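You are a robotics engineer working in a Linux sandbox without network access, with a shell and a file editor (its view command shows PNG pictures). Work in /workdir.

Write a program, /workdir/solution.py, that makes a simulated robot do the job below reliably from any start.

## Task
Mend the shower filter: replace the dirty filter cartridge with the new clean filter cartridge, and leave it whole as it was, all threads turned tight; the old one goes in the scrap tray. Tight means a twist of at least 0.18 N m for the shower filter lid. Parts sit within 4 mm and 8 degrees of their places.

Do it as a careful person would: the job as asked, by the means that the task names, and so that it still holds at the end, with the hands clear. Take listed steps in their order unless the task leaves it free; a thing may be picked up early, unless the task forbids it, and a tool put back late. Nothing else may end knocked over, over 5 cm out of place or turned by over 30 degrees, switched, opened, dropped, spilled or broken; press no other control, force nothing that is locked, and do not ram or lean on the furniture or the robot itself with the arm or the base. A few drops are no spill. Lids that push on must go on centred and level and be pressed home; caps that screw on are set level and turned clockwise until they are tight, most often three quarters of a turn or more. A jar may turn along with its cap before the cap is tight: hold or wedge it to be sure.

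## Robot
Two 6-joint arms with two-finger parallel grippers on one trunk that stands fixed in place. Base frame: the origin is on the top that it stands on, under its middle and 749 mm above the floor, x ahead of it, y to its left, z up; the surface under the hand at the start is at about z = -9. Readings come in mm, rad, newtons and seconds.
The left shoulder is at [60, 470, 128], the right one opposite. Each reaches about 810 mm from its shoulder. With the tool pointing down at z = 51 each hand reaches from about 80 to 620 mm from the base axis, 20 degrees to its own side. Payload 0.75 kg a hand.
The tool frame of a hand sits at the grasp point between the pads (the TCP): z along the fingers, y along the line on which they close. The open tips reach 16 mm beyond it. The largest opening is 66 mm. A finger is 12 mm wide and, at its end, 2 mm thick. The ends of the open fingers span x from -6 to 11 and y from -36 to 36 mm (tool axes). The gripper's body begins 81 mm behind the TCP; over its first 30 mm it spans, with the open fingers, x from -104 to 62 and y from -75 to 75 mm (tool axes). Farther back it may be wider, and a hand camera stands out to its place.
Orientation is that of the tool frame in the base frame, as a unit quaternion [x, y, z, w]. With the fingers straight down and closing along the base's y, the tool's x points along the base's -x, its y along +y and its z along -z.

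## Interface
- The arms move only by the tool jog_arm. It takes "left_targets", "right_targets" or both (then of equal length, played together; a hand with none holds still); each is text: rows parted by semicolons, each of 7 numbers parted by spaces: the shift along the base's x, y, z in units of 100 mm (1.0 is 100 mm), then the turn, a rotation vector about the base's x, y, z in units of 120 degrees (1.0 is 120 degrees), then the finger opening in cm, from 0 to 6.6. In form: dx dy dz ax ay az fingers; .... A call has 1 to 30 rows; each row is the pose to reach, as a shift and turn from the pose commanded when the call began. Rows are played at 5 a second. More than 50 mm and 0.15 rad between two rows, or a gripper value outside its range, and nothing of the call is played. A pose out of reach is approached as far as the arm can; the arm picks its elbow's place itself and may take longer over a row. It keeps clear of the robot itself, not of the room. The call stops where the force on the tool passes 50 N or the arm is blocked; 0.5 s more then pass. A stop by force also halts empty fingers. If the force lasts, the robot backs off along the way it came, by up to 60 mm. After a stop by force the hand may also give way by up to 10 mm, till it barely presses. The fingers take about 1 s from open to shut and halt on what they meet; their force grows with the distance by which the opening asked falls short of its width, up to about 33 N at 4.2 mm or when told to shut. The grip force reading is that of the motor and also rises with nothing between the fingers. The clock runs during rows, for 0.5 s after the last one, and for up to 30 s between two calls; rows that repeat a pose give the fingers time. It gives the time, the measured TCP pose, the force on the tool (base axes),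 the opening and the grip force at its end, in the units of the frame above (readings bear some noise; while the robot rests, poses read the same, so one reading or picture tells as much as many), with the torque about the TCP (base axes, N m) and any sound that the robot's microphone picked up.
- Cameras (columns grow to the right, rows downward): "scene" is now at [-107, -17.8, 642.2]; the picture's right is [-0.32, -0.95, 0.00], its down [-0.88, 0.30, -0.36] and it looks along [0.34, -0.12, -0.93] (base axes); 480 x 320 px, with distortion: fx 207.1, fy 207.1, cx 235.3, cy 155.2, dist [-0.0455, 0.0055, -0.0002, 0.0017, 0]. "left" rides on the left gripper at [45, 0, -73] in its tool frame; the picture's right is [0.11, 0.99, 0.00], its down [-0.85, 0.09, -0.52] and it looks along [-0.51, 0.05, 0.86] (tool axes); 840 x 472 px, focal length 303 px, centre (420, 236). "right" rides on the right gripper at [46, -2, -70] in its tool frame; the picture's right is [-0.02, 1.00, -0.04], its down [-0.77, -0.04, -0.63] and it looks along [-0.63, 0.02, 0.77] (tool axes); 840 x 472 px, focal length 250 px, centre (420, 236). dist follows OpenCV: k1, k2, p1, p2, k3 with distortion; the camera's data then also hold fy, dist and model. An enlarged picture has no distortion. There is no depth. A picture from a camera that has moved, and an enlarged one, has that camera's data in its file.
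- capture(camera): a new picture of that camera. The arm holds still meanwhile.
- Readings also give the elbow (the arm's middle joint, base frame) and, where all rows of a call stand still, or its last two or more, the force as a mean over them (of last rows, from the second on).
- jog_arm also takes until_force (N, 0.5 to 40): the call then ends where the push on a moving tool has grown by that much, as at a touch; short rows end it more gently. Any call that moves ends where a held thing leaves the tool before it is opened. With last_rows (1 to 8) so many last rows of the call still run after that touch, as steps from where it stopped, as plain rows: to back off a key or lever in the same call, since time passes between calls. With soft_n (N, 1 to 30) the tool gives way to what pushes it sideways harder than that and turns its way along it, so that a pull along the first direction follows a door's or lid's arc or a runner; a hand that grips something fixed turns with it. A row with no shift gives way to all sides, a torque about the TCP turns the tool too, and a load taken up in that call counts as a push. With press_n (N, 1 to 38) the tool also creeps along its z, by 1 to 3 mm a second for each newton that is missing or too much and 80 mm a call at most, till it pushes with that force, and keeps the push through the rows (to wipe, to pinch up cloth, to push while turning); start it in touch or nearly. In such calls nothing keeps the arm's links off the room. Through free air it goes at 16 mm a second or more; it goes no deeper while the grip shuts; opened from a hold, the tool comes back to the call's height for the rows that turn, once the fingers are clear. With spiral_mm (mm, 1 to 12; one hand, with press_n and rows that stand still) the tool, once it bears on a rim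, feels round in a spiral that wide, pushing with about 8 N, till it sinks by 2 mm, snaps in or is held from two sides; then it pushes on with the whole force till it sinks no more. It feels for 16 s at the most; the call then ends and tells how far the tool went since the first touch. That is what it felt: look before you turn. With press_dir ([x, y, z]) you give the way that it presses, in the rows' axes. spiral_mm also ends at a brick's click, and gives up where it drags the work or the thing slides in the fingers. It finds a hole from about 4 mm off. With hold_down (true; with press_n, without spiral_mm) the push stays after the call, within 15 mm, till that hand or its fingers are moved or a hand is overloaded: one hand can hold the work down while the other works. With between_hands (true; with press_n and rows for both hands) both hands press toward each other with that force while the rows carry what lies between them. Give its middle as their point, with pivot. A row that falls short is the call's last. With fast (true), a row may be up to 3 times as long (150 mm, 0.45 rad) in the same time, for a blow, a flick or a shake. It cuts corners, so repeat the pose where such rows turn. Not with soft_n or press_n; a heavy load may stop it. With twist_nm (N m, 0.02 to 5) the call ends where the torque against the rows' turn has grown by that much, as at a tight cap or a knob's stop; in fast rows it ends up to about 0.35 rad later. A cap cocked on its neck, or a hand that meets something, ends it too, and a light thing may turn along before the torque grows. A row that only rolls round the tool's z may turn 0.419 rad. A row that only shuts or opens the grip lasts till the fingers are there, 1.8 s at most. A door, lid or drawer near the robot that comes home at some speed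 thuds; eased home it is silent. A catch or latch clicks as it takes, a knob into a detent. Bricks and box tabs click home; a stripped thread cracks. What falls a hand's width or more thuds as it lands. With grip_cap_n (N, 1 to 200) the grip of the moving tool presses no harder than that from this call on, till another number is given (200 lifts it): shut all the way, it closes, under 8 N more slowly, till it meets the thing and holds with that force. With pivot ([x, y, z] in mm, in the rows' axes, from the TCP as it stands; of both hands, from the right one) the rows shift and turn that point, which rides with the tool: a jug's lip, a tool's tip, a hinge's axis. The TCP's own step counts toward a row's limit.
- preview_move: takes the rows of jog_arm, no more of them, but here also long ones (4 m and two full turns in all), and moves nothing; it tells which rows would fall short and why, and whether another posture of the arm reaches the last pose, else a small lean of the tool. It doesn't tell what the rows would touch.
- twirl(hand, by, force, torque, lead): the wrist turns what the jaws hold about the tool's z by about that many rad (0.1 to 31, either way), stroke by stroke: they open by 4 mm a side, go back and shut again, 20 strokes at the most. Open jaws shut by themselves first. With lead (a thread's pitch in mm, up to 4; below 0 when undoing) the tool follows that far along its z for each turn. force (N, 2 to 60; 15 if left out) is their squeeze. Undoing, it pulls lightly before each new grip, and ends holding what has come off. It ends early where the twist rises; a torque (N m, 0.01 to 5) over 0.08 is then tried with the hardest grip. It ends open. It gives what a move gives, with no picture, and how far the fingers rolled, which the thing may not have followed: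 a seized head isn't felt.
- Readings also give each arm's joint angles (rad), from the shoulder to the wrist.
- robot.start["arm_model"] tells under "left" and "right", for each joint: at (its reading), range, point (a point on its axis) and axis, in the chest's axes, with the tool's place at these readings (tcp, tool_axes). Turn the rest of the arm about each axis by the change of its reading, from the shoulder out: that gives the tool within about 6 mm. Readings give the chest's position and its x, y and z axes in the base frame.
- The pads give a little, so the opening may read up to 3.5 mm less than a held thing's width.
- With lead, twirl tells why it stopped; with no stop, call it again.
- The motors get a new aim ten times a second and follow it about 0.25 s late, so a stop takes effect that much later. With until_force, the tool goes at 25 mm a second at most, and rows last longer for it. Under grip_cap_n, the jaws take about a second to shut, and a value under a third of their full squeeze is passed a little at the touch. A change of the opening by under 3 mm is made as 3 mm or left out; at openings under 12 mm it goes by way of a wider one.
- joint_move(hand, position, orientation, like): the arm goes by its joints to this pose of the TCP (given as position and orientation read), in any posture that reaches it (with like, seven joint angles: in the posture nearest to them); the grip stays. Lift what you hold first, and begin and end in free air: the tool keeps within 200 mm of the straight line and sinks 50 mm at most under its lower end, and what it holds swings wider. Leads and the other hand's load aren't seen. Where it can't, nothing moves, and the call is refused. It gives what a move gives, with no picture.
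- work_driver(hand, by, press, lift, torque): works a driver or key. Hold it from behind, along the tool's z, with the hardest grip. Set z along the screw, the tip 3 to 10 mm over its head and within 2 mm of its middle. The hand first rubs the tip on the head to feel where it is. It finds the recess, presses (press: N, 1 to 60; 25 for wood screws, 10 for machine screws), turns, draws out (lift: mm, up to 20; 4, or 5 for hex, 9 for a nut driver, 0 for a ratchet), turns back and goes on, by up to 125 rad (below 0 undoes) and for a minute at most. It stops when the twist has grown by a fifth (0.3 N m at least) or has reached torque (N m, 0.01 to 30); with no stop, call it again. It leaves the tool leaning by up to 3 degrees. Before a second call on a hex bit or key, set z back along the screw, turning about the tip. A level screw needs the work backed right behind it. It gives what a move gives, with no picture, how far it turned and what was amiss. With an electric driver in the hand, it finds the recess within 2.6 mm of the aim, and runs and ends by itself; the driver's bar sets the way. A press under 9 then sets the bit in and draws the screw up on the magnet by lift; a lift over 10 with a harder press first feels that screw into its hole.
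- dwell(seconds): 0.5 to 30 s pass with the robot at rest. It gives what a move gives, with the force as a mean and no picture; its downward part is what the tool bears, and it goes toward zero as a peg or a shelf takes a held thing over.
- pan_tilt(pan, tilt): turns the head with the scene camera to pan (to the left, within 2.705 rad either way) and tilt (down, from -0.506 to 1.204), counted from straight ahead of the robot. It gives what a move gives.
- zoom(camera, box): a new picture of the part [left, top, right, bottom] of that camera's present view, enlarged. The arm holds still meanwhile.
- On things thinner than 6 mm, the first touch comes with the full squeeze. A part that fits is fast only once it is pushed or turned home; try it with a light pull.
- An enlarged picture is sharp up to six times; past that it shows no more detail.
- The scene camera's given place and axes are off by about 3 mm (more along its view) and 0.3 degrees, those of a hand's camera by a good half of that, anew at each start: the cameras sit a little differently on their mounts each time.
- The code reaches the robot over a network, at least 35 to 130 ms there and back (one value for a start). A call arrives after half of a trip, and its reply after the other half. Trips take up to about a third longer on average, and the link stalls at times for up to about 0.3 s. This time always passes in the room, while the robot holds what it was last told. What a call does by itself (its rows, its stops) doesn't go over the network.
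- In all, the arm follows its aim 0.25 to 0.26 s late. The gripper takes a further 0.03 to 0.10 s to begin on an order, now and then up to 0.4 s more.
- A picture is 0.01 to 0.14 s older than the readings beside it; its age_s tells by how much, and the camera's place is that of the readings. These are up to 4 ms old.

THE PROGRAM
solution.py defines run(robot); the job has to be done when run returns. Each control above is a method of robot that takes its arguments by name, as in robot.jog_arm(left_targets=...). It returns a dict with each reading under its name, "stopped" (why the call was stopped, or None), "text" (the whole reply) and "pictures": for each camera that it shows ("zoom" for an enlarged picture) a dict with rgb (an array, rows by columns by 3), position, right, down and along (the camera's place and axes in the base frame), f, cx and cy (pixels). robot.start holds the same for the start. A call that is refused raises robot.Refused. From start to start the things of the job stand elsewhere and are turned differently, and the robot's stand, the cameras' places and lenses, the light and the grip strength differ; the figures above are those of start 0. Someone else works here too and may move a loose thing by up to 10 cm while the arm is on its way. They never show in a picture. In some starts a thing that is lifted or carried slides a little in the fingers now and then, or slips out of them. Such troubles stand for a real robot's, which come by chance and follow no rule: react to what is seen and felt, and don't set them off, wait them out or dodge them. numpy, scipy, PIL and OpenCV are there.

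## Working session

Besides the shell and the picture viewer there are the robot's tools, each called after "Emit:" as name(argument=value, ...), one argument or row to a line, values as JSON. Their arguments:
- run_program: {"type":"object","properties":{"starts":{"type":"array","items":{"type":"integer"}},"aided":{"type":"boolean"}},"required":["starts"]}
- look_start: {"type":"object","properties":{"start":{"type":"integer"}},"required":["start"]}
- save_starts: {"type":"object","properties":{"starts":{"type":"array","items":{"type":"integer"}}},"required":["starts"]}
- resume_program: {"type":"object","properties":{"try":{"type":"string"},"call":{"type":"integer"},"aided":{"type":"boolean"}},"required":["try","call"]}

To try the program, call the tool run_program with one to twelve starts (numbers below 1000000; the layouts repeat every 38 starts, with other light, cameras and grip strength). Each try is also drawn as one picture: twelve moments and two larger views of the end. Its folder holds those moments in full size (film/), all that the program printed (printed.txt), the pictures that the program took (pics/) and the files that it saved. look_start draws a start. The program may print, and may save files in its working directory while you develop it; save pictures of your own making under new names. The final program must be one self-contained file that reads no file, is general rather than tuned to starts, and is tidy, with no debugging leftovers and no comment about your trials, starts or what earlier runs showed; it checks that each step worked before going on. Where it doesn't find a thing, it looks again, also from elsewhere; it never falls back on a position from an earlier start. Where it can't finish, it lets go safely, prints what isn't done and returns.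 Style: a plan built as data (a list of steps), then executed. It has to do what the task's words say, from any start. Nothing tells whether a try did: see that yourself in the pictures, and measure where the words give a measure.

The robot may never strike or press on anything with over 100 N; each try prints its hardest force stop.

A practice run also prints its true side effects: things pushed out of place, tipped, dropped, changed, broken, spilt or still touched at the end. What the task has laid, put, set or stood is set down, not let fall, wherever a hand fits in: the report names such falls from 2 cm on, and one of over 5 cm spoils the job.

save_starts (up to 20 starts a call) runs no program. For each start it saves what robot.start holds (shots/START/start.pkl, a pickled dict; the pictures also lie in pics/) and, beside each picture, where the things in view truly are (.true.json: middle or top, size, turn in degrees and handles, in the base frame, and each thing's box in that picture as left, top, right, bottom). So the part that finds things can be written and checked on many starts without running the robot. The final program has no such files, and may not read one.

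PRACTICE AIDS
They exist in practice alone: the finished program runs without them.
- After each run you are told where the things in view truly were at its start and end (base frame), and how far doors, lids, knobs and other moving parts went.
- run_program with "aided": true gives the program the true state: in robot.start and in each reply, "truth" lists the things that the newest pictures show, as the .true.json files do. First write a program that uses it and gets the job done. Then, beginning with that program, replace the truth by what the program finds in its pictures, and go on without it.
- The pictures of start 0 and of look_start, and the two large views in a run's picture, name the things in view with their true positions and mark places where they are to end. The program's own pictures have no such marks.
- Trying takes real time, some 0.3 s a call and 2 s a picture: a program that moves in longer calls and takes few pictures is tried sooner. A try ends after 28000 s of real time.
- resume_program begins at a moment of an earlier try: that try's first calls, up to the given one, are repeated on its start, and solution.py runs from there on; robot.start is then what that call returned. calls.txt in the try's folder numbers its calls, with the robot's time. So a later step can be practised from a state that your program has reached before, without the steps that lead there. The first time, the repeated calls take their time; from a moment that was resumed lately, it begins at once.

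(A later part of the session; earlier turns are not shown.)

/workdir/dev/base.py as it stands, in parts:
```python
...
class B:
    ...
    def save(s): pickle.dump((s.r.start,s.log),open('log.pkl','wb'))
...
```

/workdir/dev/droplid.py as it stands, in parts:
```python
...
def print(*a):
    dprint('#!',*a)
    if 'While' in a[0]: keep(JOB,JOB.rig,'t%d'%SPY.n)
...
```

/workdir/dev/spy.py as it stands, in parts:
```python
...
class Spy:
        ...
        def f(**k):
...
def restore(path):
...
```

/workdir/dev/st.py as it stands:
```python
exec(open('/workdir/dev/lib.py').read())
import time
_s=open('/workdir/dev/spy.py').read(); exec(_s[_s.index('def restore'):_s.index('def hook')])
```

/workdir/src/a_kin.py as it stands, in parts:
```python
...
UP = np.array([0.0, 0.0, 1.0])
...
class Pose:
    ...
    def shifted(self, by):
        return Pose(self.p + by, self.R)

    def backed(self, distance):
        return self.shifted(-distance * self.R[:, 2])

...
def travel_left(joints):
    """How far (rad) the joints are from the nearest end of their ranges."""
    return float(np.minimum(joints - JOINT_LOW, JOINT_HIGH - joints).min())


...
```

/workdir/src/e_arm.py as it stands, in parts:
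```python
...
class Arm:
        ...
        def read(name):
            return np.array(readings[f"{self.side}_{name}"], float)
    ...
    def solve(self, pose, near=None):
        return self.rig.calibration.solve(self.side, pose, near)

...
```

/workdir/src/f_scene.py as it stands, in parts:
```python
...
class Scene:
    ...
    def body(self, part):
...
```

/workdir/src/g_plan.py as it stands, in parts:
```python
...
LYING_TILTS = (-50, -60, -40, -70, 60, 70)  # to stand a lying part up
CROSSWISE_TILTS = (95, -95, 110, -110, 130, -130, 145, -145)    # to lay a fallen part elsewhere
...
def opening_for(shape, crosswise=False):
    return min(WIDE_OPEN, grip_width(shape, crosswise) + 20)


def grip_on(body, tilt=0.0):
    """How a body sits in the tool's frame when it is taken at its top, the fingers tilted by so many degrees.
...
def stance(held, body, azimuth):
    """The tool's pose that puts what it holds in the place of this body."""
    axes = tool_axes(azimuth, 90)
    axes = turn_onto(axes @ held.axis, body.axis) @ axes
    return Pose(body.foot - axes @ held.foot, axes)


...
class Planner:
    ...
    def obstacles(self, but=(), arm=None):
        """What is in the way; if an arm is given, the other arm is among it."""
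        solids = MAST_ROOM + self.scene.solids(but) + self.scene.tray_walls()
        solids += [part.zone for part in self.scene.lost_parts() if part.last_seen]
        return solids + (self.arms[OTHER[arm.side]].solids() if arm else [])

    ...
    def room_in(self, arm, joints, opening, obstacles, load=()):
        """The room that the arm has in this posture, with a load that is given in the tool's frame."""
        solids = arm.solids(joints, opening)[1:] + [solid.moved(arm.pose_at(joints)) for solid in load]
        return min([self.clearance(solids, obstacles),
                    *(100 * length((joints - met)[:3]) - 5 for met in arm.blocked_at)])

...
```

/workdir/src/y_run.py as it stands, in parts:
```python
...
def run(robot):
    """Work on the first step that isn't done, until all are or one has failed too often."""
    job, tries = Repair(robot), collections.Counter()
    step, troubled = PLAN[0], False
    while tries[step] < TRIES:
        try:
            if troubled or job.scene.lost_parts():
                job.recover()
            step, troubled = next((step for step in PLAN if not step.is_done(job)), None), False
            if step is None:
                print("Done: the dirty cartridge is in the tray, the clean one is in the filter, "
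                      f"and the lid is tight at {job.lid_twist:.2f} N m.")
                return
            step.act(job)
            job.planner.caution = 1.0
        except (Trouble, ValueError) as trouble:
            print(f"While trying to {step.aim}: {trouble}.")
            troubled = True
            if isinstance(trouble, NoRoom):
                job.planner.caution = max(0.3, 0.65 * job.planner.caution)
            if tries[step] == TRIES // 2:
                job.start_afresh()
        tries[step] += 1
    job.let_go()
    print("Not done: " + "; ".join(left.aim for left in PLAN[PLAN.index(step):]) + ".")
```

Emit:
run_program(
  starts=[2000,2001,2002,2003,2006,2012,2014,2015,2017,2020],
  aided=true,
)

```text
start 2000: the program ran to its end; ended at 505 s after 327 calls; force stops 0; side effects: none; picture: runs/064_start2000/film.png
truly, at the start (base frame, mm): shower filter housing middle [80.0, 67.0, 31.0], turned 85.0 degrees; clean filter cartridge middle [312.0, 125.0, 39.0], turned 10.0 degrees; shower filter lid middle [80.0, 67.0, 92.0], turned 85.0 degrees; scrap tray top [150.0, -122.0, -4.0], turned -6.0 degrees; scrap tray middle [150.0, -122.0, 6.0], turned -6.0 degrees
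truly, at the end (base frame, mm): shower filter housing middle [96.0, 55.0, 31.0], turned 84.0 degrees; clean filter cartridge middle [96.0, 54.0, 53.0], turned -42.0 degrees; shower filter lid middle [254.0, -100.0, 22.0], turned 68.0 degrees; dirty filter cartridge middle [150.0, -121.0, 43.0], turned 74.0 degrees; scrap tray top [149.0, -121.0, -4.0], turned -6.0 degrees; scrap tray middle [149.0, -121.0, 6.0], turned -6.0 degrees

start 2001: the program ran to its end; ended at 731 s after 551 calls; force stops 0; side effects: none; picture: runs/064_start2001/film.png
truly, at the start (base frame, mm): shower filter housing middle [117.0, -181.0, 39.0], turned -170.0 degrees; clean filter cartridge middle [152.0, -98.0, 47.0], turned 3.0 degrees; shower filter lid middle [117.0, -181.0, 102.0], turned -69.0 degrees; dirty filter cartridge middle [117.0, -181.0, 61.0], turned -170.0 degrees; scrap tray top [142.0, 149.0, 3.0], turned -83.0 degrees; leaflet middle [426.0, -101.0, 142.0], turned -78.0 degrees
truly, at the end (base frame, mm): shower filter housing middle [118.0, -188.0, 39.0], turned -168.0 degrees; clean filter cartridge middle [118.0, -189.0, 61.0], turned 9.0 degrees; shower filter lid middle [118.0, -188.0, 101.0], turned -48.0 degrees; dirty filter cartridge middle [145.0, 151.0, 51.0], turned -78.0 degrees; scrap tray top [142.0, 149.0, 3.0], turned -83.0 degrees; leaflet middle [426.0, -101.0, 142.0], turned -78.0 degrees; scrap tray middle [142.0, 149.0, 14.0], turned -83.0 degrees

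start 2002: the program ran to its end; ended at 546 s after 436 calls; force stops 0; side effects: none; picture: runs/064_start2002/film.png
truly, at the start (base frame, mm): shower filter housing middle [215.0, -162.0, 33.0], turned -170.0 degrees; clean filter cartridge middle [165.0, 37.0, 41.0], turned -2.0 degrees; shower filter lid middle [215.0, -162.0, 95.0], turned -170.0 degrees; dirty filter cartridge middle [215.0, -162.0, 55.0], turned -170.0 degrees; scrap tray top [82.0, 272.0, -2.0], turned -79.0 degrees; leaflet middle [458.0, 58.0, 135.0], turned -89.0 degrees; scrap tray middle [82.0, 272.0, 9.0], turned -79.0 degrees
truly, at the end (base frame, mm): shower filter housing middle [214.0, -165.0, 33.0], turned -173.0 degrees; clean filter cartridge middle [215.0, -164.0, 55.0], turned -21.0 degrees; shower filter lid middle [214.0, -165.0, 95.0], turned -127.0 degrees; dirty filter cartridge middle [69.0, 275.0, 45.0], turned 81.0 degrees; scrap tray top [82.0, 272.0, -2.0], turned -79.0 degrees; scrap tray middle [82.0, 272.0, 9.0], turned -79.0 degrees; leaflet middle [458.0, 58.0, 135.0], turned -89.0 degrees

start 2003: the program ran to its end; ended at 979 s after 782 calls; force stops 0; side effects: none; picture: runs/064_start2003/film.png
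truly, at the start (base frame, mm): shower filter housing middle [84.0, 72.0, 31.0], turned -41.0 degrees; clean filter cartridge middle [109.0, -40.0, 39.0], turned -82.0 degrees; shower filter lid middle [84.0, 72.0, 89.0], turned -41.0 degrees; scrap tray top [41.0, 251.0, -1.0], turned -75.0 degrees
truly, at the end (base frame, mm): shower filter housing middle [85.0, 72.0, 31.0], turned -39.0 degrees; clean filter cartridge middle [85.0, 72.0, 52.0], turned -140.0 degrees; shower filter lid middle [85.0, 72.0, 89.0], turned 29.0 degrees; dirty filter cartridge middle [34.0, 235.0, 43.0], turned -174.0 degrees; scrap tray middle [41.0, 251.0, 11.0], turned -75.0 degrees; leaflet middle [342.0, 26.0, 120.0], turned -91.0 degrees

start 2006: the program ran to its end; ended at 453 s after 360 calls; force stops 0; side effects: none; picture: runs/064_start2006/film.png
truly, at the start (base frame, mm): shower filter housing middle [168.0, 85.0, 34.0], turned 92.0 degrees; clean filter cartridge middle [89.0, 123.0, 43.0], turned 8.0 degrees; shower filter lid middle [168.0, 85.0, 100.0], turned 92.0 degrees; dirty filter cartridge middle [168.0, 85.0, 58.0], turned 92.0 degrees; scrap tray top [107.0, -151.0, -3.0], turned 107.0 degrees
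truly, at the end (base frame, mm): shower filter housing middle [168.0, 92.0, 34.0], turned 91.0 degrees; clean filter cartridge middle [168.0, 93.0, 58.0], turned 19.0 degrees; shower filter lid middle [168.0, 92.0, 100.0], turned -62.0 degrees; dirty filter cartridge middle [116.0, -136.0, 47.0], turned 81.0 degrees; scrap tray top [107.0, -154.0, -3.0], turned 107.0 degrees; scrap tray middle [107.0, -154.0, 7.0], turned 107.0 degrees

start 2012: the program ran to its end; ended at 373 s after 275 calls; force stops 0; side effects: none; picture: runs/064_start2012/film.png
truly, at the start (base frame, mm): shower filter housing middle [126.0, -4.0, 37.0], turned -144.0 degrees; clean filter cartridge middle [10.0, -106.0, 46.0], turned 72.0 degrees; shower filter lid middle [126.0, -4.0, 99.0], turned 68.0 degrees; scrap tray top [122.0, 194.0, 4.0], turned -95.0 degrees; leaflet middle [363.0, -88.0, 122.0], turned -79.0 degrees; scrap tray middle [122.0, 194.0, 14.0], turned -95.0 degrees
truly, at the end (base frame, mm): shower filter housing middle [126.0, 1.0, 37.0], turned -143.0 degrees; clean filter cartridge middle [126.0, 2.0, 59.0], turned -75.0 degrees; shower filter lid middle [313.0, 198.0, 29.0], turned 58.0 degrees; dirty filter cartridge middle [125.0, 196.0, 49.0], turned -140.0 degrees; scrap tray top [122.0, 194.0, 4.0], turned -95.0 degrees; leaflet middle [363.0, -88.0, 122.0], turned -79.0 degrees; scrap tray middle [122.0, 194.0, 14.0], turned -95.0 degrees

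start 2014: the program ran to its end; ended at 612 s after 453 calls; force stops 0; side effects: none; picture: runs/064_start2014/film.png
truly, at the start (base frame, mm): shower filter housing middle [200.0, -145.0, 27.0], turned -102.0 degrees; clean filter cartridge middle [92.0, -26.0, 35.0], turned -13.0 degrees; shower filter lid middle [200.0, -145.0, 87.0], turned -151.0 degrees; dirty filter cartridge middle [200.0, -145.0, 48.0], turned -102.0 degrees; scrap tray top [68.0, -215.0, -5.0], turned 13.0 degrees; leaflet middle [427.0, -119.0, 133.0], turned -60.0 degrees; scrap tray middle [68.0, -215.0, 6.0], turned 13.0 degrees
truly, at the end (base frame, mm): shower filter housing middle [199.0, -150.0, 27.0], turned -102.0 degrees; clean filter cartridge middle [199.0, -151.0, 48.0], turned 42.0 degrees; shower filter lid middle [199.0, -150.0, 86.0], turned 34.0 degrees; dirty filter cartridge middle [75.0, -198.0, 39.0], turned -81.0 degrees; scrap tray top [68.0, -213.0, -5.0], turned 13.0 degrees; leaflet middle [427.0, -119.0, 133.0], turned -60.0 degrees; scrap tray middle [68.0, -213.0, 6.0], turned 13.0 degrees

start 2015: the program ran to its end; ended at 623 s after 490 calls; force stops 0; side effects: none; picture: runs/064_start2015/film.png
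truly, at the start (base frame, mm): shower filter housing middle [200.0, 39.0, 41.0], turned 75.0 degrees; clean filter cartridge middle [222.0, 189.0, 50.0], turned 126.0 degrees; shower filter lid middle [200.0, 39.0, 108.0], turned -173.0 degrees; dirty filter cartridge middle [200.0, 39.0, 65.0], turned 75.0 degrees; scrap tray top [88.0, -157.0, 3.0], turned 80.0 degrees; scrap tray middle [88.0, -157.0, 13.0], turned 80.0 degrees
truly, at the end (base frame, mm): shower filter housing middle [197.0, 44.0, 41.0], turned 78.0 degrees; clean filter cartridge middle [197.0, 43.0, 65.0], turned 114.0 degrees; shower filter lid middle [197.0, 44.0, 108.0], turned 95.0 degrees; dirty filter cartridge middle [94.0, -159.0, 54.0], turned 87.0 degrees; scrap tray top [88.0, -157.0, 3.0], turned 80.0 degrees; scrap tray middle [88.0, -157.0, 13.0], turned 80.0 degrees

start 2017: the program ran to its end; ended at 446 s after 330 calls; force stops 0; side effects: none; picture: runs/064_start2017/film.png
truly, at the start (base frame, mm): shower filter housing middle [257.0, -142.0, 35.0], turned -94.0 degrees; clean filter cartridge middle [167.0, -198.0, 44.0], turned -93.0 degrees; shower filter lid middle [257.0, -142.0, 96.0], turned -94.0 degrees; dirty filter cartridge middle [257.0, -142.0, 57.0], turned -94.0 degrees; scrap tray top [101.0, 179.0, 1.0], turned -88.0 degrees; leaflet middle [524.0, -117.0, 130.0], turned -82.0 degrees
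truly, at the end (base frame, mm): shower filter housing middle [258.0, -142.0, 35.0], turned -93.0 degrees; clean filter cartridge middle [259.0, -142.0, 57.0], turned -101.0 degrees; shower filter lid middle [258.0, -142.0, 96.0], turned -41.0 degrees; dirty filter cartridge middle [99.0, 178.0, 48.0], turned -46.0 degrees; leaflet middle [524.0, -117.0, 130.0], turned -82.0 degrees; scrap tray middle [101.0, 179.0, 12.0], turned -88.0 degrees

start 2020: the program ran to its end; ended at 682 s after 524 calls; force stops 0; side effects: none; picture: runs/064_start2020/film.png
truly, at the start (base frame, mm): shower filter housing middle [106.0, -87.0, 38.0], turned -133.0 degrees; clean filter cartridge middle [134.0, -290.0, 47.0], turned -90.0 degrees; shower filter lid middle [106.0, -87.0, 104.0], turned -133.0 degrees; scrap tray top [124.0, 207.0, 1.0], turned -87.0 degrees; scrap tray middle [124.0, 207.0, 13.0], turned -87.0 degrees
truly, at the end (base frame, mm): shower filter housing middle [107.0, -91.0, 38.0], turned -131.0 degrees; clean filter cartridge middle [108.0, -91.0, 62.0], turned 47.0 degrees; shower filter lid middle [107.0, -91.0, 104.0], turned -86.0 degrees; dirty filter cartridge middle [129.0, 208.0, 52.0], turned 137.0 degrees; scrap tray top [124.0, 207.0, 1.0], turned -87.0 degrees; scrap tray middle [124.0, 207.0, 13.0], turned -87.0 degrees; leaflet middle [458.0, 79.0, 126.0], turned -84.0 degrees
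```

```bash
cd /workdir && for d in runs/064_*; do echo "== $d"; grep -E '^#(!|P DROP| find)' $d/out.txt | tail -n +3 | grep -v -e '(test)' -e 'left the fingers' | sed 's/While trying to //' | uniq -c | cut -c5-150 | head -18; done
```

```text
== runs/064_start2000
  1 #P DROP lid
  1 # find scene lid True err [-0.5  1.   0.7]
  5 #! set the lid level on its thread: no arm can take the lid as it lies.
  1 # find scene filter True err [-1.8  1.1 -1. ]
  1 # find scene dirty cartridge True err [-2.   1.1 -0.7]
  1 # find scene lid True err [-2.   1.   0.4]
  3 #! set the lid level on its thread: no arm can take the lid as it lies.
  1 #! Not done: set the lid level on its thread; turn the lid tight; stand the filter back where it was; clear the hands and look the work over.
== runs/064_start2001
  1 #P DROP lid
  1 # find scene lid False
  1 #! unscrew the lid and stand it aside: the right arm cannot reach that far.
  1 # find scene lid True err [ 34.5 -12.   -4.9]
  1 #! LAY lid from [ 302.7 -420.6   30.4] [-0.8 -0.6 -0. ] to [ 240.  -264.    24.7] [1. 0. 0.] tilt 95
  1 #! set the lid level on its thread: the lid is not where it was.
  1 # find scene lid True err [ 24.  -24.   -5.3]
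  1 # find scene lid True err [-7.5  4.5 -2.5]
  1 #! LAY lid from [ 292.5 -418.5   27.5] [-0.4  0.6 -0.7] to [ 258.  -300.    24.7] [0. 1. 0.] tilt 95
  1 # find scene lid True err [-7.3  4.2 -3.1]
  1 #! set the lid level on its thread: something has been moved.
  1 #! Done: the dirty cartridge is in the tray, the clean one is in the filter, and the lid is tight at 0.58 N m.
== runs/064_start2002
  1 #P DROP lid
  1 #! Done: the dirty cartridge is in the tray, the clean one is in the filter, and the lid is tight at 0.55 N m.
== runs/064_start2003
  1 #! REFUSED 231 [ 1.5 -0.1  0.   2.   1.2 -0.4 -1.7]
  1 #P DROP lid
  1 # find scene lid False
  1 # find scene lid True err [-1.5  0.  -2.7]
  1 #! LAY lid from [ 154.5 -162.    20.3] [-0.6 -0.8 -0.3] to [150.  -48.   18.6] [-0. -1.  0.] tilt -95
  1 #! set the lid level on its thread: the lid is not where it was.
  2 # find scene lid False
  1 # find left lid False
  1 # find scene lid False
  1 # find right lid False
  1 # find scene lid True err [-3.5 -0.5 -2.4]
  1 #! REFUSED 462 [1.2 0.1 0.  2.2 1.1 0.5 0.4]
  1 #! REFUSED 464 [1.2 0.  0.  2.2 0.7 0.6 0.3]
  1 #! REFUSED 466 [1.2 0.  0.  2.2 0.7 0.6 0.3]
  1 #! REFUSED 468 [1.2 0.  0.  2.2 0.7 0.6 0.3]
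  1 #! REFUSED 470 [1.2 0.  0.  2.2 0.7 0.6 0.3]
  1 #! REFUSED 472 [ 1.3  0.   0.   2.3 -0.7 -0.2 -1.7]
  1 #! REFUSED 474 [ 1.3  0.   0.   2.3 -0.4 -0.1 -1.6]
== runs/064_start2006
  1 #! Done: the dirty cartridge is in the tray, the clean one is in the filter, and the lid is tight at 0.38 N m.
== runs/064_start2012
  1 #P DROP lid
  1 # find scene lid True err [-4.  -4.5  0.1]
  5 #! set the lid level on its thread: no arm can take the lid as it lies.
  1 # find scene filter True err [-2.6  0.1 -0.6]
  1 # find scene dirty cartridge True err [-3.2 -2.3 -1.1]
  1 # find scene lid True err [-5.5 -4.5 -0.2]
  3 #! set the lid level on its thread: no arm can take the lid as it lies.
  1 #! Not done: set the lid level on its thread; turn the lid tight; stand the filter back where it was; clear the hands and look the work over.
== runs/064_start2014
  1 #P DROP lid
  1 # find scene lid True err [-0.5  1.  -1.5]
  1 #! LAY lid from [ 251.4 -400.7   16. ] [-0.1  0.7 -0.7] to [ 222.  -264.    16.3] [1. 0. 0.] tilt 95
  1 #! REFUSED 329 [ 1.2  0.1  0.   1.7  0.2 -0.7  0.2]
  1 #! Done: the dirty cartridge is in the tray, the clean one is in the filter, and the lid is tight at 0.33 N m.
== runs/064_start2015
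  1 #! REFUSED 161 [ 1.5 -0.   0.   1.8  0.8 -0.4  0.5]
  1 #P DROP lid
  1 # find scene lid False
  1 # find scene lid True err [-1.  -1.5 -1.6]
  1 #! LAY lid from [120.  223.5  30.4] [-0.7  0.1 -0.7] to [168. 132.  28.] [-0.9  0.5  0. ] tilt -95
  1 #! Done: the dirty cartridge is in the tray, the clean one is in the filter, and the lid is tight at 0.34 N m.
== runs/064_start2017
  1 #P DROP lid
  1 # find scene lid True err [ 1.  -2.2 -4.8]
  1 #! Done: the dirty cartridge is in the tray, the clean one is in the filter, and the lid is tight at 0.39 N m.
== runs/064_start2020
  1 #P DROP lid
  1 # find scene lid False
  1 # find scene lid True err [ 3.5  1.5 -3.6]
  1 #! LAY lid from [ 165.8 -213.7   20.1] [-0.7  0.3 -0.7] to [ 150.  -192.    24.1] [1. 0. 0.] tilt 110
  1 #! Done: the dirty cartridge is in the tray, the clean one is in the filter, and the lid is tight at 0.54 N m.
```

```bash
cd /workdir && cat > dev/t11.py <<'E'
exec(open('/workdir/dev/st.py').read())
for run in sys.argv[2:]:
    pk=sorted(glob.glob(f'runs/{run}/t*.pkl'),key=lambda f:int(f.split('/t')[-1][:-4]))[-1]
    J=restore(pk); S,P=J.scene,J.planner; part=getattr(S,sys.argv[1]); c=S.body(part); print(run,c.middle,c.axis,P.caution,[(b.pose.p,b.half) for b in S.boards])
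    obs=P.obstacles((part,))
    for side,arm in J.arms.items():
        o=''
        for tilt in LYING_TILTS+CROSSWISE_TILTS:
            for az in math.atan2(c.axis[1],c.axis[0])+np.array([0,math.pi]):
                pose=stance(grip_on(c,tilt),c,az)
                if pose.R[2,2]>0: continue
                op=opening_for(part.shape,abs(tilt)>90)
                js=[arm.solve(p) for p in (pose,pose.backed(45),pose.shifted(22*UP))]
                o+=f' {tilt}:'+('--' if any(j is None for j in js) else '%.0f'%min(P.room_in(arm,j,op,obs) for j in js)+('j' if min(travel_left(j) for j in js)<.03 else ''))
        print(' ',side,o)
E
python3 dev/t11.py lid 064_start2012 064_start2000; python3 - <<'E'
from PIL import Image, ImageDraw
import glob
out=Image.new('RGB',(1280,400))
for i,s in enumerate((2012,2000)):
    out.paste(Image.open(sorted(glob.glob(f'runs/064_start{s}/film/*.png'))[-1]),(i*640,0))
out.save('pics/t064.png')
E
grep -B14 'cannot reach that far' runs/064_start2001/out.txt | grep -v likeness | cut -c1-170;  grep -B8 'cannot reach that far' runs/063_start2008/out.txt | grep -v likeness | cut -c1-170
```

```text
064_start2012 [307.5  193.5   28.77] [ 0.74  0.08 -0.67] 0.3 [(array([434.68, -90.57, 106.13]), array([ 87.  , 228.55, 170.  ]))]
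  left  -50:-- -60:-- -70:-61 60:-- 70:-64 95:-10 -95:-10 110:-7 -110:-7 130:-3 -130:-2 145:-0 145:-60 -145:-15 -145:0
  right  -50:-- -60:-- -70:-- 60:-- 70:-- 95:-- -95:-- 110:-- -110:-- 130:-- -130:-- 145:-- 145:-- -145:-- -145:--
064_start2000 [252.   -99.    22.36] [-0.37  0.64 -0.67] 0.3 []
  left  -50:-39 -60:-24 -70:-11 60:-- 70:-44 95:-4 -95:-4 110:-3 -110:-3 130:-- -130:-- 145:-- 145:-- -145:-- -145:--
  right  -50:-- -60:-- -70:-- 60:-- 70:-- 95:-4 -95:-4 110:-3 -110:-3 130:-4 -130:-4 145:-4 145:-59 -145:-8 -145:-4
  168 join hand=right position=[ 255.9 -354.2   65.1] | lid 280,-321,52 y23 t53
#P DROP lid
  169 jog_ R n3 d(0.0 0.0 0.0) r0 > (255.0 -354.1 63.9) q2.86 F(2 -0 1) T-0.01 w66.1 | lid 311,-409,30 y40 t133
  170 jog_ R n8 d(0.0 0.0 0.0) r0 > (255.0 -354.1 63.9) q2.86 F(1 1 2) T0.00 w66.1 | lid 300,-423,30 y42 t133
  171 jog_ R n3 d(0.0 0.0 0.0) r0 > (255.6 -354.6 63.2) q2.87 F(6 -1 -2) T-0.05 w0.0
#! While trying to unscrew the lid and stand it aside: the held thing left the tool (test).
  172 jog_ R n2 d(5.7 -0.5 8.9) r1 > (255.6 -354.7 68.3) q2.89 F(-0 1 -7) T-0.10 w0.0
#! While trying to unscrew the lid and stand it aside: the lid has left the fingers.
  173 zoom camera=scene
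#P in_housing lid False [(16, 0.37)]
  174 zoom camera=scene
# find scene lid False
  175 jog_ R n2 d(-2.7 0.4 -2.2) r1 > (256.9 -354.1 69.1) q2.88 F(3 -0 -0) T0.00 w0.0
  176 jog_ R n3 d(0.0 0.0 0.0) r0 > (256.8 -354.0 69.1) q2.88 F(0 0 -0) T-0.06 w40.0
#! While trying to unscrew the lid and stand it aside: the right arm cannot reach that far.
  217 zoom camera=scene
  218 zoom camera=scene
# find scene dirty cartridge False
  219 jog_ L n2 d(0.4 -0.2 -0.5) r0 > (238.1 -47.6 97.5) q-0.52 F(4 -18 2) T-0.09 w0.0
  220 jog_ L n3 d(0.0 0.0 0.0) r0 > (238.1 -47.5 97.5) q-0.52 F(0 -2 -2) T0.05 w40.0
#! While trying to put the dirty cartridge in the scrap tray: the left arm cannot reach that far.
```

View /workdir/pics/t064.png

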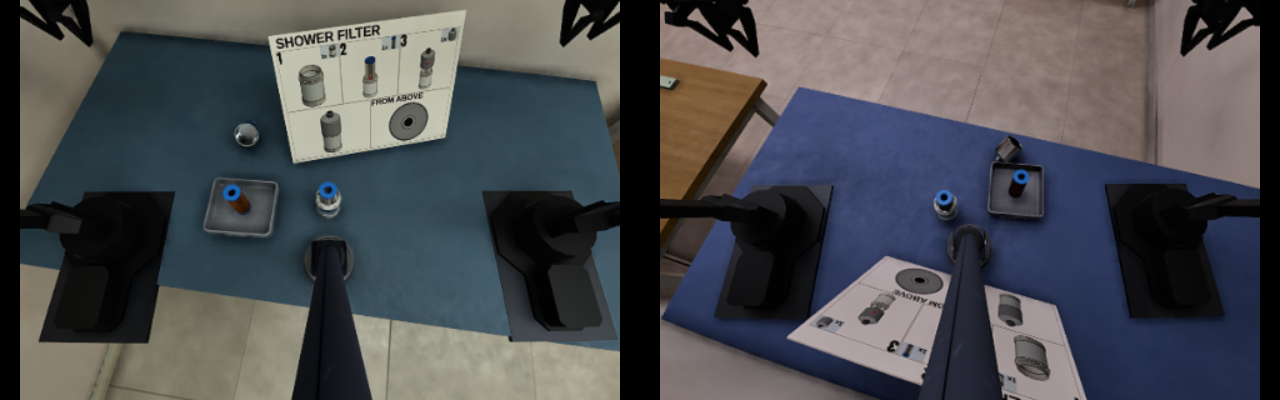

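```bash
cd /workdir && cat src/*.py > solution.py; python3 dev/lint.py; python3 -m py_compile solution.py; grep -n -E "open\(|truth|pickle|dprint" solution.py | grep -v is_open; diff <(cat src_bak_060/*.py) solution.py | grep -c '^[<>]'
```

```text
2254 lines
178
```

Emit:
run_program(
  starts=[2024,2025,2026,2027,2028,2029,2030,2031,2032,2033,2034,2035],
)

```text
start 2024: the program ran to its end; ended at 469 s after 351 calls; force stops 0; side effects: none; picture: runs/065_start2024/film.png
truly, at the start (base frame, mm): shower filter housing middle [211.0, -149.0, 32.0], turned -53.0 degrees; clean filter cartridge middle [107.0, -132.0, 40.0], turned -49.0 degrees; shower filter lid middle [211.0, -149.0, 92.0], turned -53.0 degrees; dirty filter cartridge middle [211.0, -149.0, 54.0], turned -53.0 degrees; scrap tray top [141.0, 72.0, -3.0], turned -74.0 degrees; leaflet middle [452.0, -67.0, 125.0], turned -93.0 degrees
truly, at the end (base frame, mm): shower filter housing middle [211.0, -156.0, 32.0], turned -53.0 degrees; clean filter cartridge middle [211.0, -155.0, 54.0], turned -67.0 degrees; shower filter lid middle [211.0, -156.0, 92.0], turned -118.0 degrees; dirty filter cartridge middle [142.0, 72.0, 44.0], turned -33.0 degrees; scrap tray top [141.0, 72.0, -3.0], turned -74.0 degrees; leaflet middle [452.0, -67.0, 125.0], turned -93.0 degrees
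Done: the dirty cartridge is in the tray, the clean one is in the filter, and the lid is tight at 0.47 N m.

start 2025: the program ran to its end; ended at 445 s after 354 calls; force stops 0; side effects: none; picture: runs/065_start2025/film.png
truly, at the start (base frame, mm): shower filter housing middle [162.0, 78.0, 36.0], turned 176.0 degrees; clean filter cartridge middle [181.0, -47.0, 44.0], turned -13.0 degrees; shower filter lid middle [162.0, 78.0, 100.0], turned -27.0 degrees; dirty filter cartridge middle [162.0, 78.0, 58.0], turned 176.0 degrees; scrap tray top [212.0, -170.0, 0.0], turned 106.0 degrees; scrap tray middle [212.0, -170.0, 11.0], turned 106.0 degrees
truly, at the end (base frame, mm): shower filter housing middle [165.0, 81.0, 36.0], turned 177.0 degrees; clean filter cartridge middle [165.0, 80.0, 58.0], turned -8.0 degrees; shower filter lid middle [165.0, 81.0, 99.0], turned -37.0 degrees; dirty filter cartridge middle [214.0, -165.0, 48.0], turned 159.0 degrees; scrap tray top [212.0, -170.0, 0.0], turned 106.0 degrees; scrap tray middle [212.0, -170.0, 11.0], turned 106.0 degrees
Done: the dirty cartridge is in the tray, the clean one is in the filter, and the lid is tight at 0.36 N m.

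start 2026: the program ran to its end; ended at 671 s after 559 calls; force stops 0; side effects: none; picture: runs/065_start2026/film.png
truly, at the start (base frame, mm): shower filter housing middle [132.0, 137.0, 32.0], turned 74.0 degrees; clean filter cartridge middle [238.0, 145.0, 41.0], turned -79.0 degrees; shower filter lid middle [132.0, 137.0, 96.0], turned 74.0 degrees; dirty filter cartridge middle [132.0, 137.0, 55.0], turned 74.0 degrees; scrap tray top [189.0, -146.0, -4.0], turned 88.0 degrees; scrap tray middle [189.0, -146.0, 6.0], turned 88.0 degrees
truly, at the end (base frame, mm): shower filter housing middle [291.0, 112.0, 32.0], turned 106.0 degrees; clean filter cartridge middle [291.0, 112.0, 55.0], turned -73.0 degrees; shower filter lid middle [291.0, 112.0, 96.0], turned 132.0 degrees; dirty filter cartridge middle [193.0, -146.0, 45.0], turned 82.0 degrees; scrap tray top [189.0, -146.0, -4.0], turned 88.0 degrees; scrap tray middle [189.0, -146.0, 6.0], turned 88.0 degrees
While trying to unscrew the lid and stand it aside: the left arm was held up: stopped (left hand): the held thing left the tool; the commanded pose is now the measured one.
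While trying to unscrew the lid and stand it aside: the lid has left the fingers.
While trying to unscrew the lid and stand it aside: the filter is not to be seen.
While trying to unscrew the lid and stand it aside: the filter is not to be seen.
While trying to unscrew the lid and stand it aside: the filter is not to be seen.
While trying to unscrew the lid and stand it aside: the filter is not to be seen.
Done: the dirty cartridge is in the tray, the clean one is in the filter, and the lid is tight at 0.36 N m.

start 2027: the program ran to its end; ended at 482 s after 383 calls; force stops 0; side effects: none; picture: runs/065_start2027/film.png
truly, at the start (base frame, mm): shower filter housing middle [212.0, -108.0, 37.0], turned -97.0 degrees; clean filter cartridge middle [163.0, -201.0, 46.0], turned -118.0 degrees; shower filter lid middle [212.0, -108.0, 104.0], turned -97.0 degrees; dirty filter cartridge middle [212.0, -108.0, 61.0], turned -97.0 degrees; scrap tray top [97.0, 134.0, -1.0], turned -91.0 degrees; leaflet middle [453.0, 26.0, 122.0], turned -82.0 degrees; scrap tray middle [97.0, 134.0, 10.0], turned -91.0 degrees
truly, at the end (base frame, mm): shower filter housing middle [212.0, -115.0, 37.0], turned -98.0 degrees; clean filter cartridge middle [212.0, -114.0, 61.0], turned -121.0 degrees; shower filter lid middle [212.0, -115.0, 104.0], turned 155.0 degrees; dirty filter cartridge middle [87.0, 125.0, 50.0], turned -74.0 degrees
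Done: the dirty cartridge is in the tray, the clean one is in the filter, and the lid is tight at 0.54 N m.

start 2028: the program ran to its end; ended at 444 s after 362 calls; force stops 0; side effects: none; picture: runs/065_start2028/film.png
truly, at the start (base frame, mm): shower filter housing middle [109.0, 112.0, 37.0], turned 113.0 degrees; clean filter cartridge middle [115.0, 254.0, 45.0], turned 7.0 degrees; shower filter lid middle [109.0, 112.0, 101.0], turned 59.0 degrees; scrap tray top [217.0, -151.0, 2.0], turned 110.0 degrees; scrap tray middle [217.0, -151.0, 12.0], turned 110.0 degrees
truly, at the end (base frame, mm): shower filter housing middle [113.0, 118.0, 37.0], turned 109.0 degrees; clean filter cartridge middle [113.0, 118.0, 59.0], turned -120.0 degrees; shower filter lid middle [113.0, 118.0, 99.0], turned -1.0 degrees; dirty filter cartridge middle [214.0, -155.0, 49.0], turned 87.0 degrees; scrap tray top [219.0, -149.0, 2.0], turned 109.0 degrees; scrap tray middle [219.0, -149.0, 12.0], turned 109.0 degrees
Done: the dirty cartridge is in the tray, the clean one is in the filter, and the lid is tight at 0.32 N m.

start 2029: the program ran to its end; ended at 472 s after 376 calls; force stops 0; side effects: none; picture: runs/065_start2029/film.png
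truly, at the start (base frame, mm): shower filter housing middle [189.0, 134.0, 40.0], turned -20.0 degrees; clean filter cartridge middle [175.0, -201.0, 49.0], turned -113.0 degrees; shower filter lid middle [189.0, 134.0, 107.0], turned -20.0 degrees; dirty filter cartridge middle [189.0, 134.0, 64.0], turned -20.0 degrees; scrap tray top [96.0, 239.0, 2.0], turned -84.0 degrees; leaflet middle [443.0, 133.0, 121.0], turned -84.0 degrees; scrap tray middle [96.0, 239.0, 14.0], turned -84.0 degrees
truly, at the end (base frame, mm): shower filter housing middle [185.0, 137.0, 40.0], turned -20.0 degrees; clean filter cartridge middle [185.0, 138.0, 64.0], turned -40.0 degrees; shower filter lid middle [185.0, 137.0, 107.0], turned -175.0 degrees; dirty filter cartridge middle [101.0, 243.0, 53.0], turned 110.0 degrees; scrap tray top [96.0, 239.0, 2.0], turned -84.0 degrees; leaflet middle [443.0, 133.0, 121.0], turned -84.0 degrees; scrap tray middle [96.0, 239.0, 14.0], turned -84.0 degrees
Done: the dirty cartridge is in the tray, the clean one is in the filter, and the lid is tight at 0.65 N m.

start 2030: the program ran to its end; ended at 447 s after 355 calls; force stops 0; side effects: none; picture: runs/065_start2030/film.png
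truly, at the start (base frame, mm): shower filter housing middle [157.0, -68.0, 39.0], turned -55.0 degrees; clean filter cartridge middle [68.0, -184.0, 48.0], turned 63.0 degrees; shower filter lid middle [157.0, -68.0, 104.0], turned -84.0 degrees; scrap tray top [95.0, 175.0, 3.0], turned -99.0 degrees; leaflet middle [342.0, -44.0, 134.0], turned -91.0 degrees; scrap tray middle [95.0, 175.0, 14.0], turned -99.0 degrees
truly, at the end (base frame, mm): shower filter housing middle [155.0, -75.0, 39.0], turned -55.0 degrees; clean filter cartridge middle [155.0, -75.0, 62.0], turned 52.0 degrees; shower filter lid middle [155.0, -75.0, 102.0], turned 73.0 degrees; dirty filter cartridge middle [95.0, 175.0, 52.0], turned 3.0 degrees; scrap tray top [95.0, 173.0, 3.0], turned -99.0 degrees; scrap tray middle [95.0, 173.0, 14.0], turned -99.0 degrees; leaflet middle [342.0, -44.0, 134.0], turned -91.0 degrees
Done: the dirty cartridge is in the tray, the clean one is in the filter, and the lid is tight at 0.41 N m.

start 2031: the program ran to its end; ended at 489 s after 383 calls; force stops 0; side effects: none; picture: runs/065_start2031/film.png
truly, at the start (base frame, mm): shower filter housing middle [164.0, 42.0, 35.0], turned 59.0 degrees; clean filter cartridge middle [23.0, 136.0, 43.0], turned -86.0 degrees; shower filter lid middle [164.0, 42.0, 94.0], turned -125.0 degrees; scrap tray top [113.0, -204.0, 2.0], turned 88.0 degrees; scrap tray middle [113.0, -204.0, 12.0], turned 88.0 degrees
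truly, at the end (base frame, mm): shower filter housing middle [162.0, 38.0, 35.0], turned 59.0 degrees; clean filter cartridge middle [162.0, 38.0, 56.0], turned -105.0 degrees; shower filter lid middle [162.0, 38.0, 93.0], turned 153.0 degrees; dirty filter cartridge middle [122.0, -190.0, 47.0], turned 57.0 degrees; scrap tray top [113.0, -204.0, 2.0], turned 88.0 degrees; scrap tray middle [113.0, -204.0, 12.0], turned 88.0 degrees
Done: the dirty cartridge is in the tray, the clean one is in the filter, and the lid is tight at 0.36 N m.

start 2032: the program ran to its end; ended at 586 s after 453 calls; force stops 0; side effects: none; picture: runs/065_start2032/film.png
truly, at the start (base frame, mm): shower filter housing middle [8.0, 162.0, 31.0], turned 135.0 degrees; clean filter cartridge middle [0.0, 321.0, 40.0], turned -19.0 degrees; shower filter lid middle [8.0, 162.0, 95.0], turned -176.0 degrees; scrap tray top [135.0, -98.0, -3.0], turned 105.0 degrees
truly, at the end (base frame, mm): shower filter housing middle [10.0, 176.0, 31.0], turned 134.0 degrees; clean filter cartridge middle [9.0, 175.0, 54.0], turned 50.0 degrees; shower filter lid middle [10.0, 176.0, 93.0], turned -154.0 degrees; dirty filter cartridge middle [126.0, -85.0, 44.0], turned -87.0 degrees; scrap tray top [136.0, -99.0, -3.0], turned 105.0 degrees
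While trying to unscrew the lid and stand it aside: there is no room to hold the filter.
While trying to seat the clean cartridge in the housing: the left arm was held up: left hand out of reach, approached as far as the arm can.
While trying to seat the clean cartridge in the housing: the left arm was held up: left hand out of reach, approached as far as the arm can.
Done: the dirty cartridge is in the tray, the clean one is in the filter, and the lid is tight at 0.39 N m.

start 2033: the program ran to its end; ended at 484 s after 377 calls; force stops 0; side effects: none; picture: runs/065_start2033/film.png
truly, at the start (base frame, mm): shower filter housing middle [9.0, 100.0, 36.0], turned 115.0 degrees; clean filter cartridge middle [260.0, 86.0, 44.0], turned -143.0 degrees; shower filter lid middle [9.0, 100.0, 97.0], turned -44.0 degrees; scrap tray top [133.0, -102.0, 2.0], turned 90.0 degrees
truly, at the end (base frame, mm): shower filter housing middle [8.0, 100.0, 36.0], turned 117.0 degrees; clean filter cartridge middle [8.0, 100.0, 57.0], turned -169.0 degrees; shower filter lid middle [8.0, 100.0, 96.0], turned -52.0 degrees; dirty filter cartridge middle [135.0, -103.0, 48.0], turned 165.0 degrees; scrap tray top [134.0, -103.0, 2.0], turned 90.0 degrees
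Done: the dirty cartridge is in the tray, the clean one is in the filter, and the lid is tight at 0.38 N m.

start 2034: the program ran to its end; ended at 386 s after 297 calls; force stops 0; side effects: none; picture: runs/065_start2034/film.png
truly, at the start (base frame, mm): shower filter housing middle [112.0, 130.0, 36.0], turned 100.0 degrees; clean filter cartridge middle [86.0, 222.0, 45.0], turned 82.0 degrees; shower filter lid middle [112.0, 130.0, 99.0], turned -86.0 degrees; scrap tray top [66.0, -168.0, 2.0], turned 103.0 degrees
truly, at the end (base frame, mm): shower filter housing middle [112.0, 134.0, 36.0], turned 100.0 degrees; clean filter cartridge middle [112.0, 134.0, 58.0], turned -174.0 degrees; shower filter lid middle [-32.0, 97.0, 32.0], turned -14.0 degrees; dirty filter cartridge middle [65.0, -177.0, 49.0], turned 32.0 degrees; scrap tray top [66.0, -168.0, 2.0], turned 103.0 degrees
While trying to set the lid level on its thread: the lid is not where it was.
While trying to set the lid level on its thread: no arm can move the lid.
While trying to set the lid level on its thread: no arm can move the lid.
While trying to set the lid level on its thread: no arm can move the lid.
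While trying to set the lid level on its thread: no arm can move the lid.
While trying to set the lid level on its thread: no arm can move the lid.
While trying to set the lid level on its thread: no arm can move the lid.
While trying to set the lid level on its thread: no arm can move the lid.
Not done: set the lid level on its thread; turn the lid tight; stand the filter back where it was; clear the hands and look the work over.

start 2035: the program ran to its end; ended at 502 s after 393 calls; force stops 0; side effects: none; picture: runs/065_start2035/film.png
truly, at the start (base frame, mm): shower filter housing middle [209.0, 3.0, 38.0], turned 78.0 degrees; clean filter cartridge middle [84.0, 59.0, 47.0], turned 177.0 degrees; shower filter lid middle [209.0, 3.0, 105.0], turned 78.0 degrees; dirty filter cartridge middle [209.0, 3.0, 63.0], turned 78.0 degrees; scrap tray top [30.0, -251.0, 0.0], turned 90.0 degrees; scrap tray middle [30.0, -251.0, 11.0], turned 90.0 degrees
truly, at the end (base frame, mm): shower filter housing middle [209.0, 8.0, 38.0], turned 81.0 degrees; clean filter cartridge middle [209.0, 7.0, 63.0], turned -142.0 degrees; shower filter lid middle [209.0, 8.0, 105.0], turned 145.0 degrees; dirty filter cartridge middle [36.0, -238.0, 51.0], turned -112.0 degrees; scrap tray middle [30.0, -251.0, 11.0], turned 90.0 degrees
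Done: the dirty cartridge is in the tray, the clean one is in the filter, and the lid is tight at 0.43 N m.
```

View /workdir/runs/065_start2026/film.png

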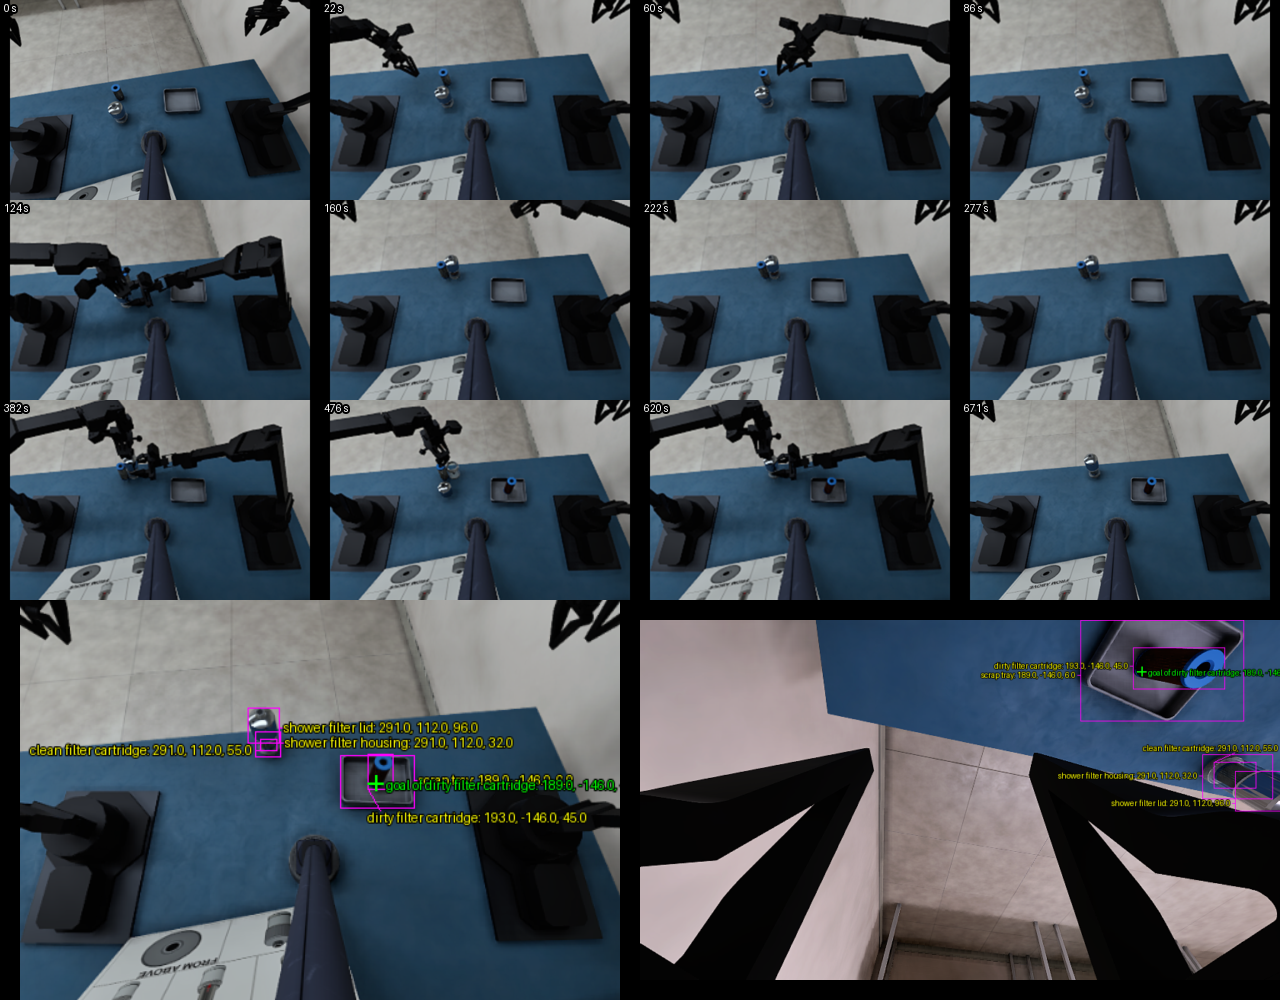

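View /workdir/runs/065_start2034/film.png

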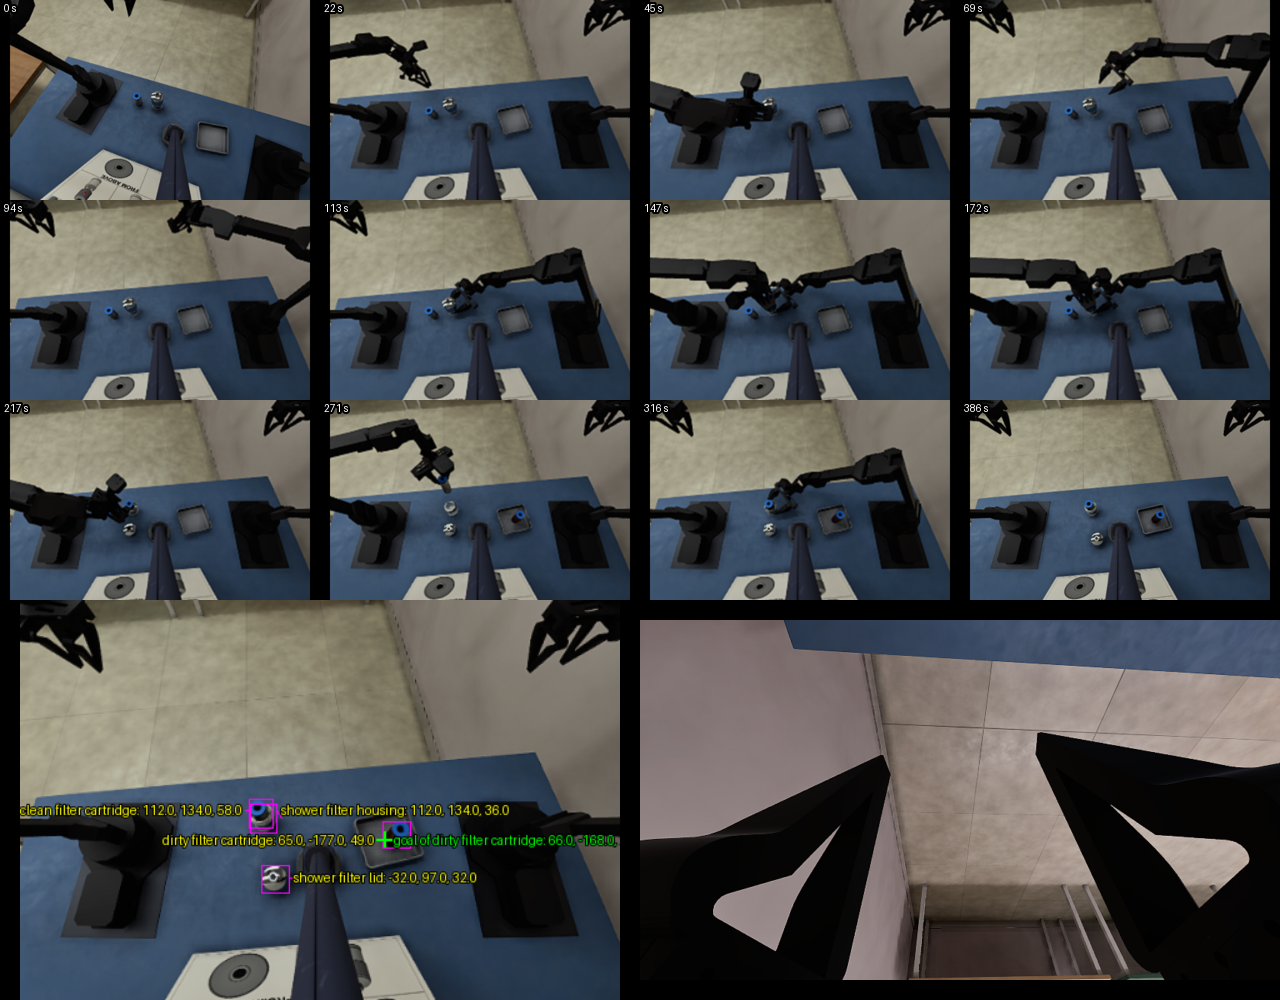

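```bash
cd /workdir; cp solution.py final_065.py; rm -rf src_bak_065; cp -r src src_bak_065; sed -n 135,260p runs/065_start2026/calls.txt | awk '{printf "%s:%d%s ", $1,$2,substr($4,1,3)}'
```

```text
135:169zoo 136:170zoo 137:171zoo 138:172zoo 139:174joi 140:175zoo 141:177joi 142:177zoo 143:178zoo 144:179zoo 145:180zoo 146:183joi 147:183zoo 148:185joi 149:185zoo 150:187zoo 151:187zoo 152:188zoo 153:189zoo 154:190zoo 155:191zoo 156:192zoo 157:194zoo 158:194zoo 159:195zoo 160:196zoo 161:197zoo 162:199joi 163:200zoo 164:202joi 165:202zoo 166:203zoo 167:204zoo 168:205zoo 169:207joi 170:207zoo 171:210joi 172:210zoo 173:211zoo 174:212zoo 175:213zoo 176:214zoo 177:215zoo 178:216zoo 179:217zoo 180:219zoo 181:219zoo 182:220zoo 183:221zoo 184:222zoo 185:225joi 186:225zoo 187:227joi 188:228zoo 189:229zoo 190:230zoo 191:231zoo 192:233joi 193:233zoo 194:236joi 195:236zoo 196:237zoo 197:238zoo 198:239zoo 199:240zoo 200:241zoo 201:242zoo 202:243zoo 203:244zoo 204:245zoo 205:245zoo 206:246zoo 207:246zoo 208:246zoo 209:248zoo 210:249zoo 211:250zoo 212:251zoo 213:252zoo 214:254joi 215:254zoo 216:257joi 217:257zoo 218:258zoo 219:259zoo 220:260zoo 221:262joi 222:262zoo 223:265joi 224:265zoo 225:267zoo 226:268zoo 227:268zoo 228:269zoo 229:270zoo 230:271zoo 231:272zoo 232:274zoo 233:274zoo 234:275zoo 235:276zoo 236:277zoo 237:280joi 238:280zoo 239:283joi 240:283zoo 241:284zoo 242:285zoo 243:286zoo 244:288joi 245:288zoo 246:289zoo 247:290zoo 248:293joi 249:293zoo 250:296joi 251:298joi 252:300joi 253:301joi 254:301zoo 255:303joi 256:303zoo 257:304zoo 258:307jog 259:307cap 260:310jog 
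```

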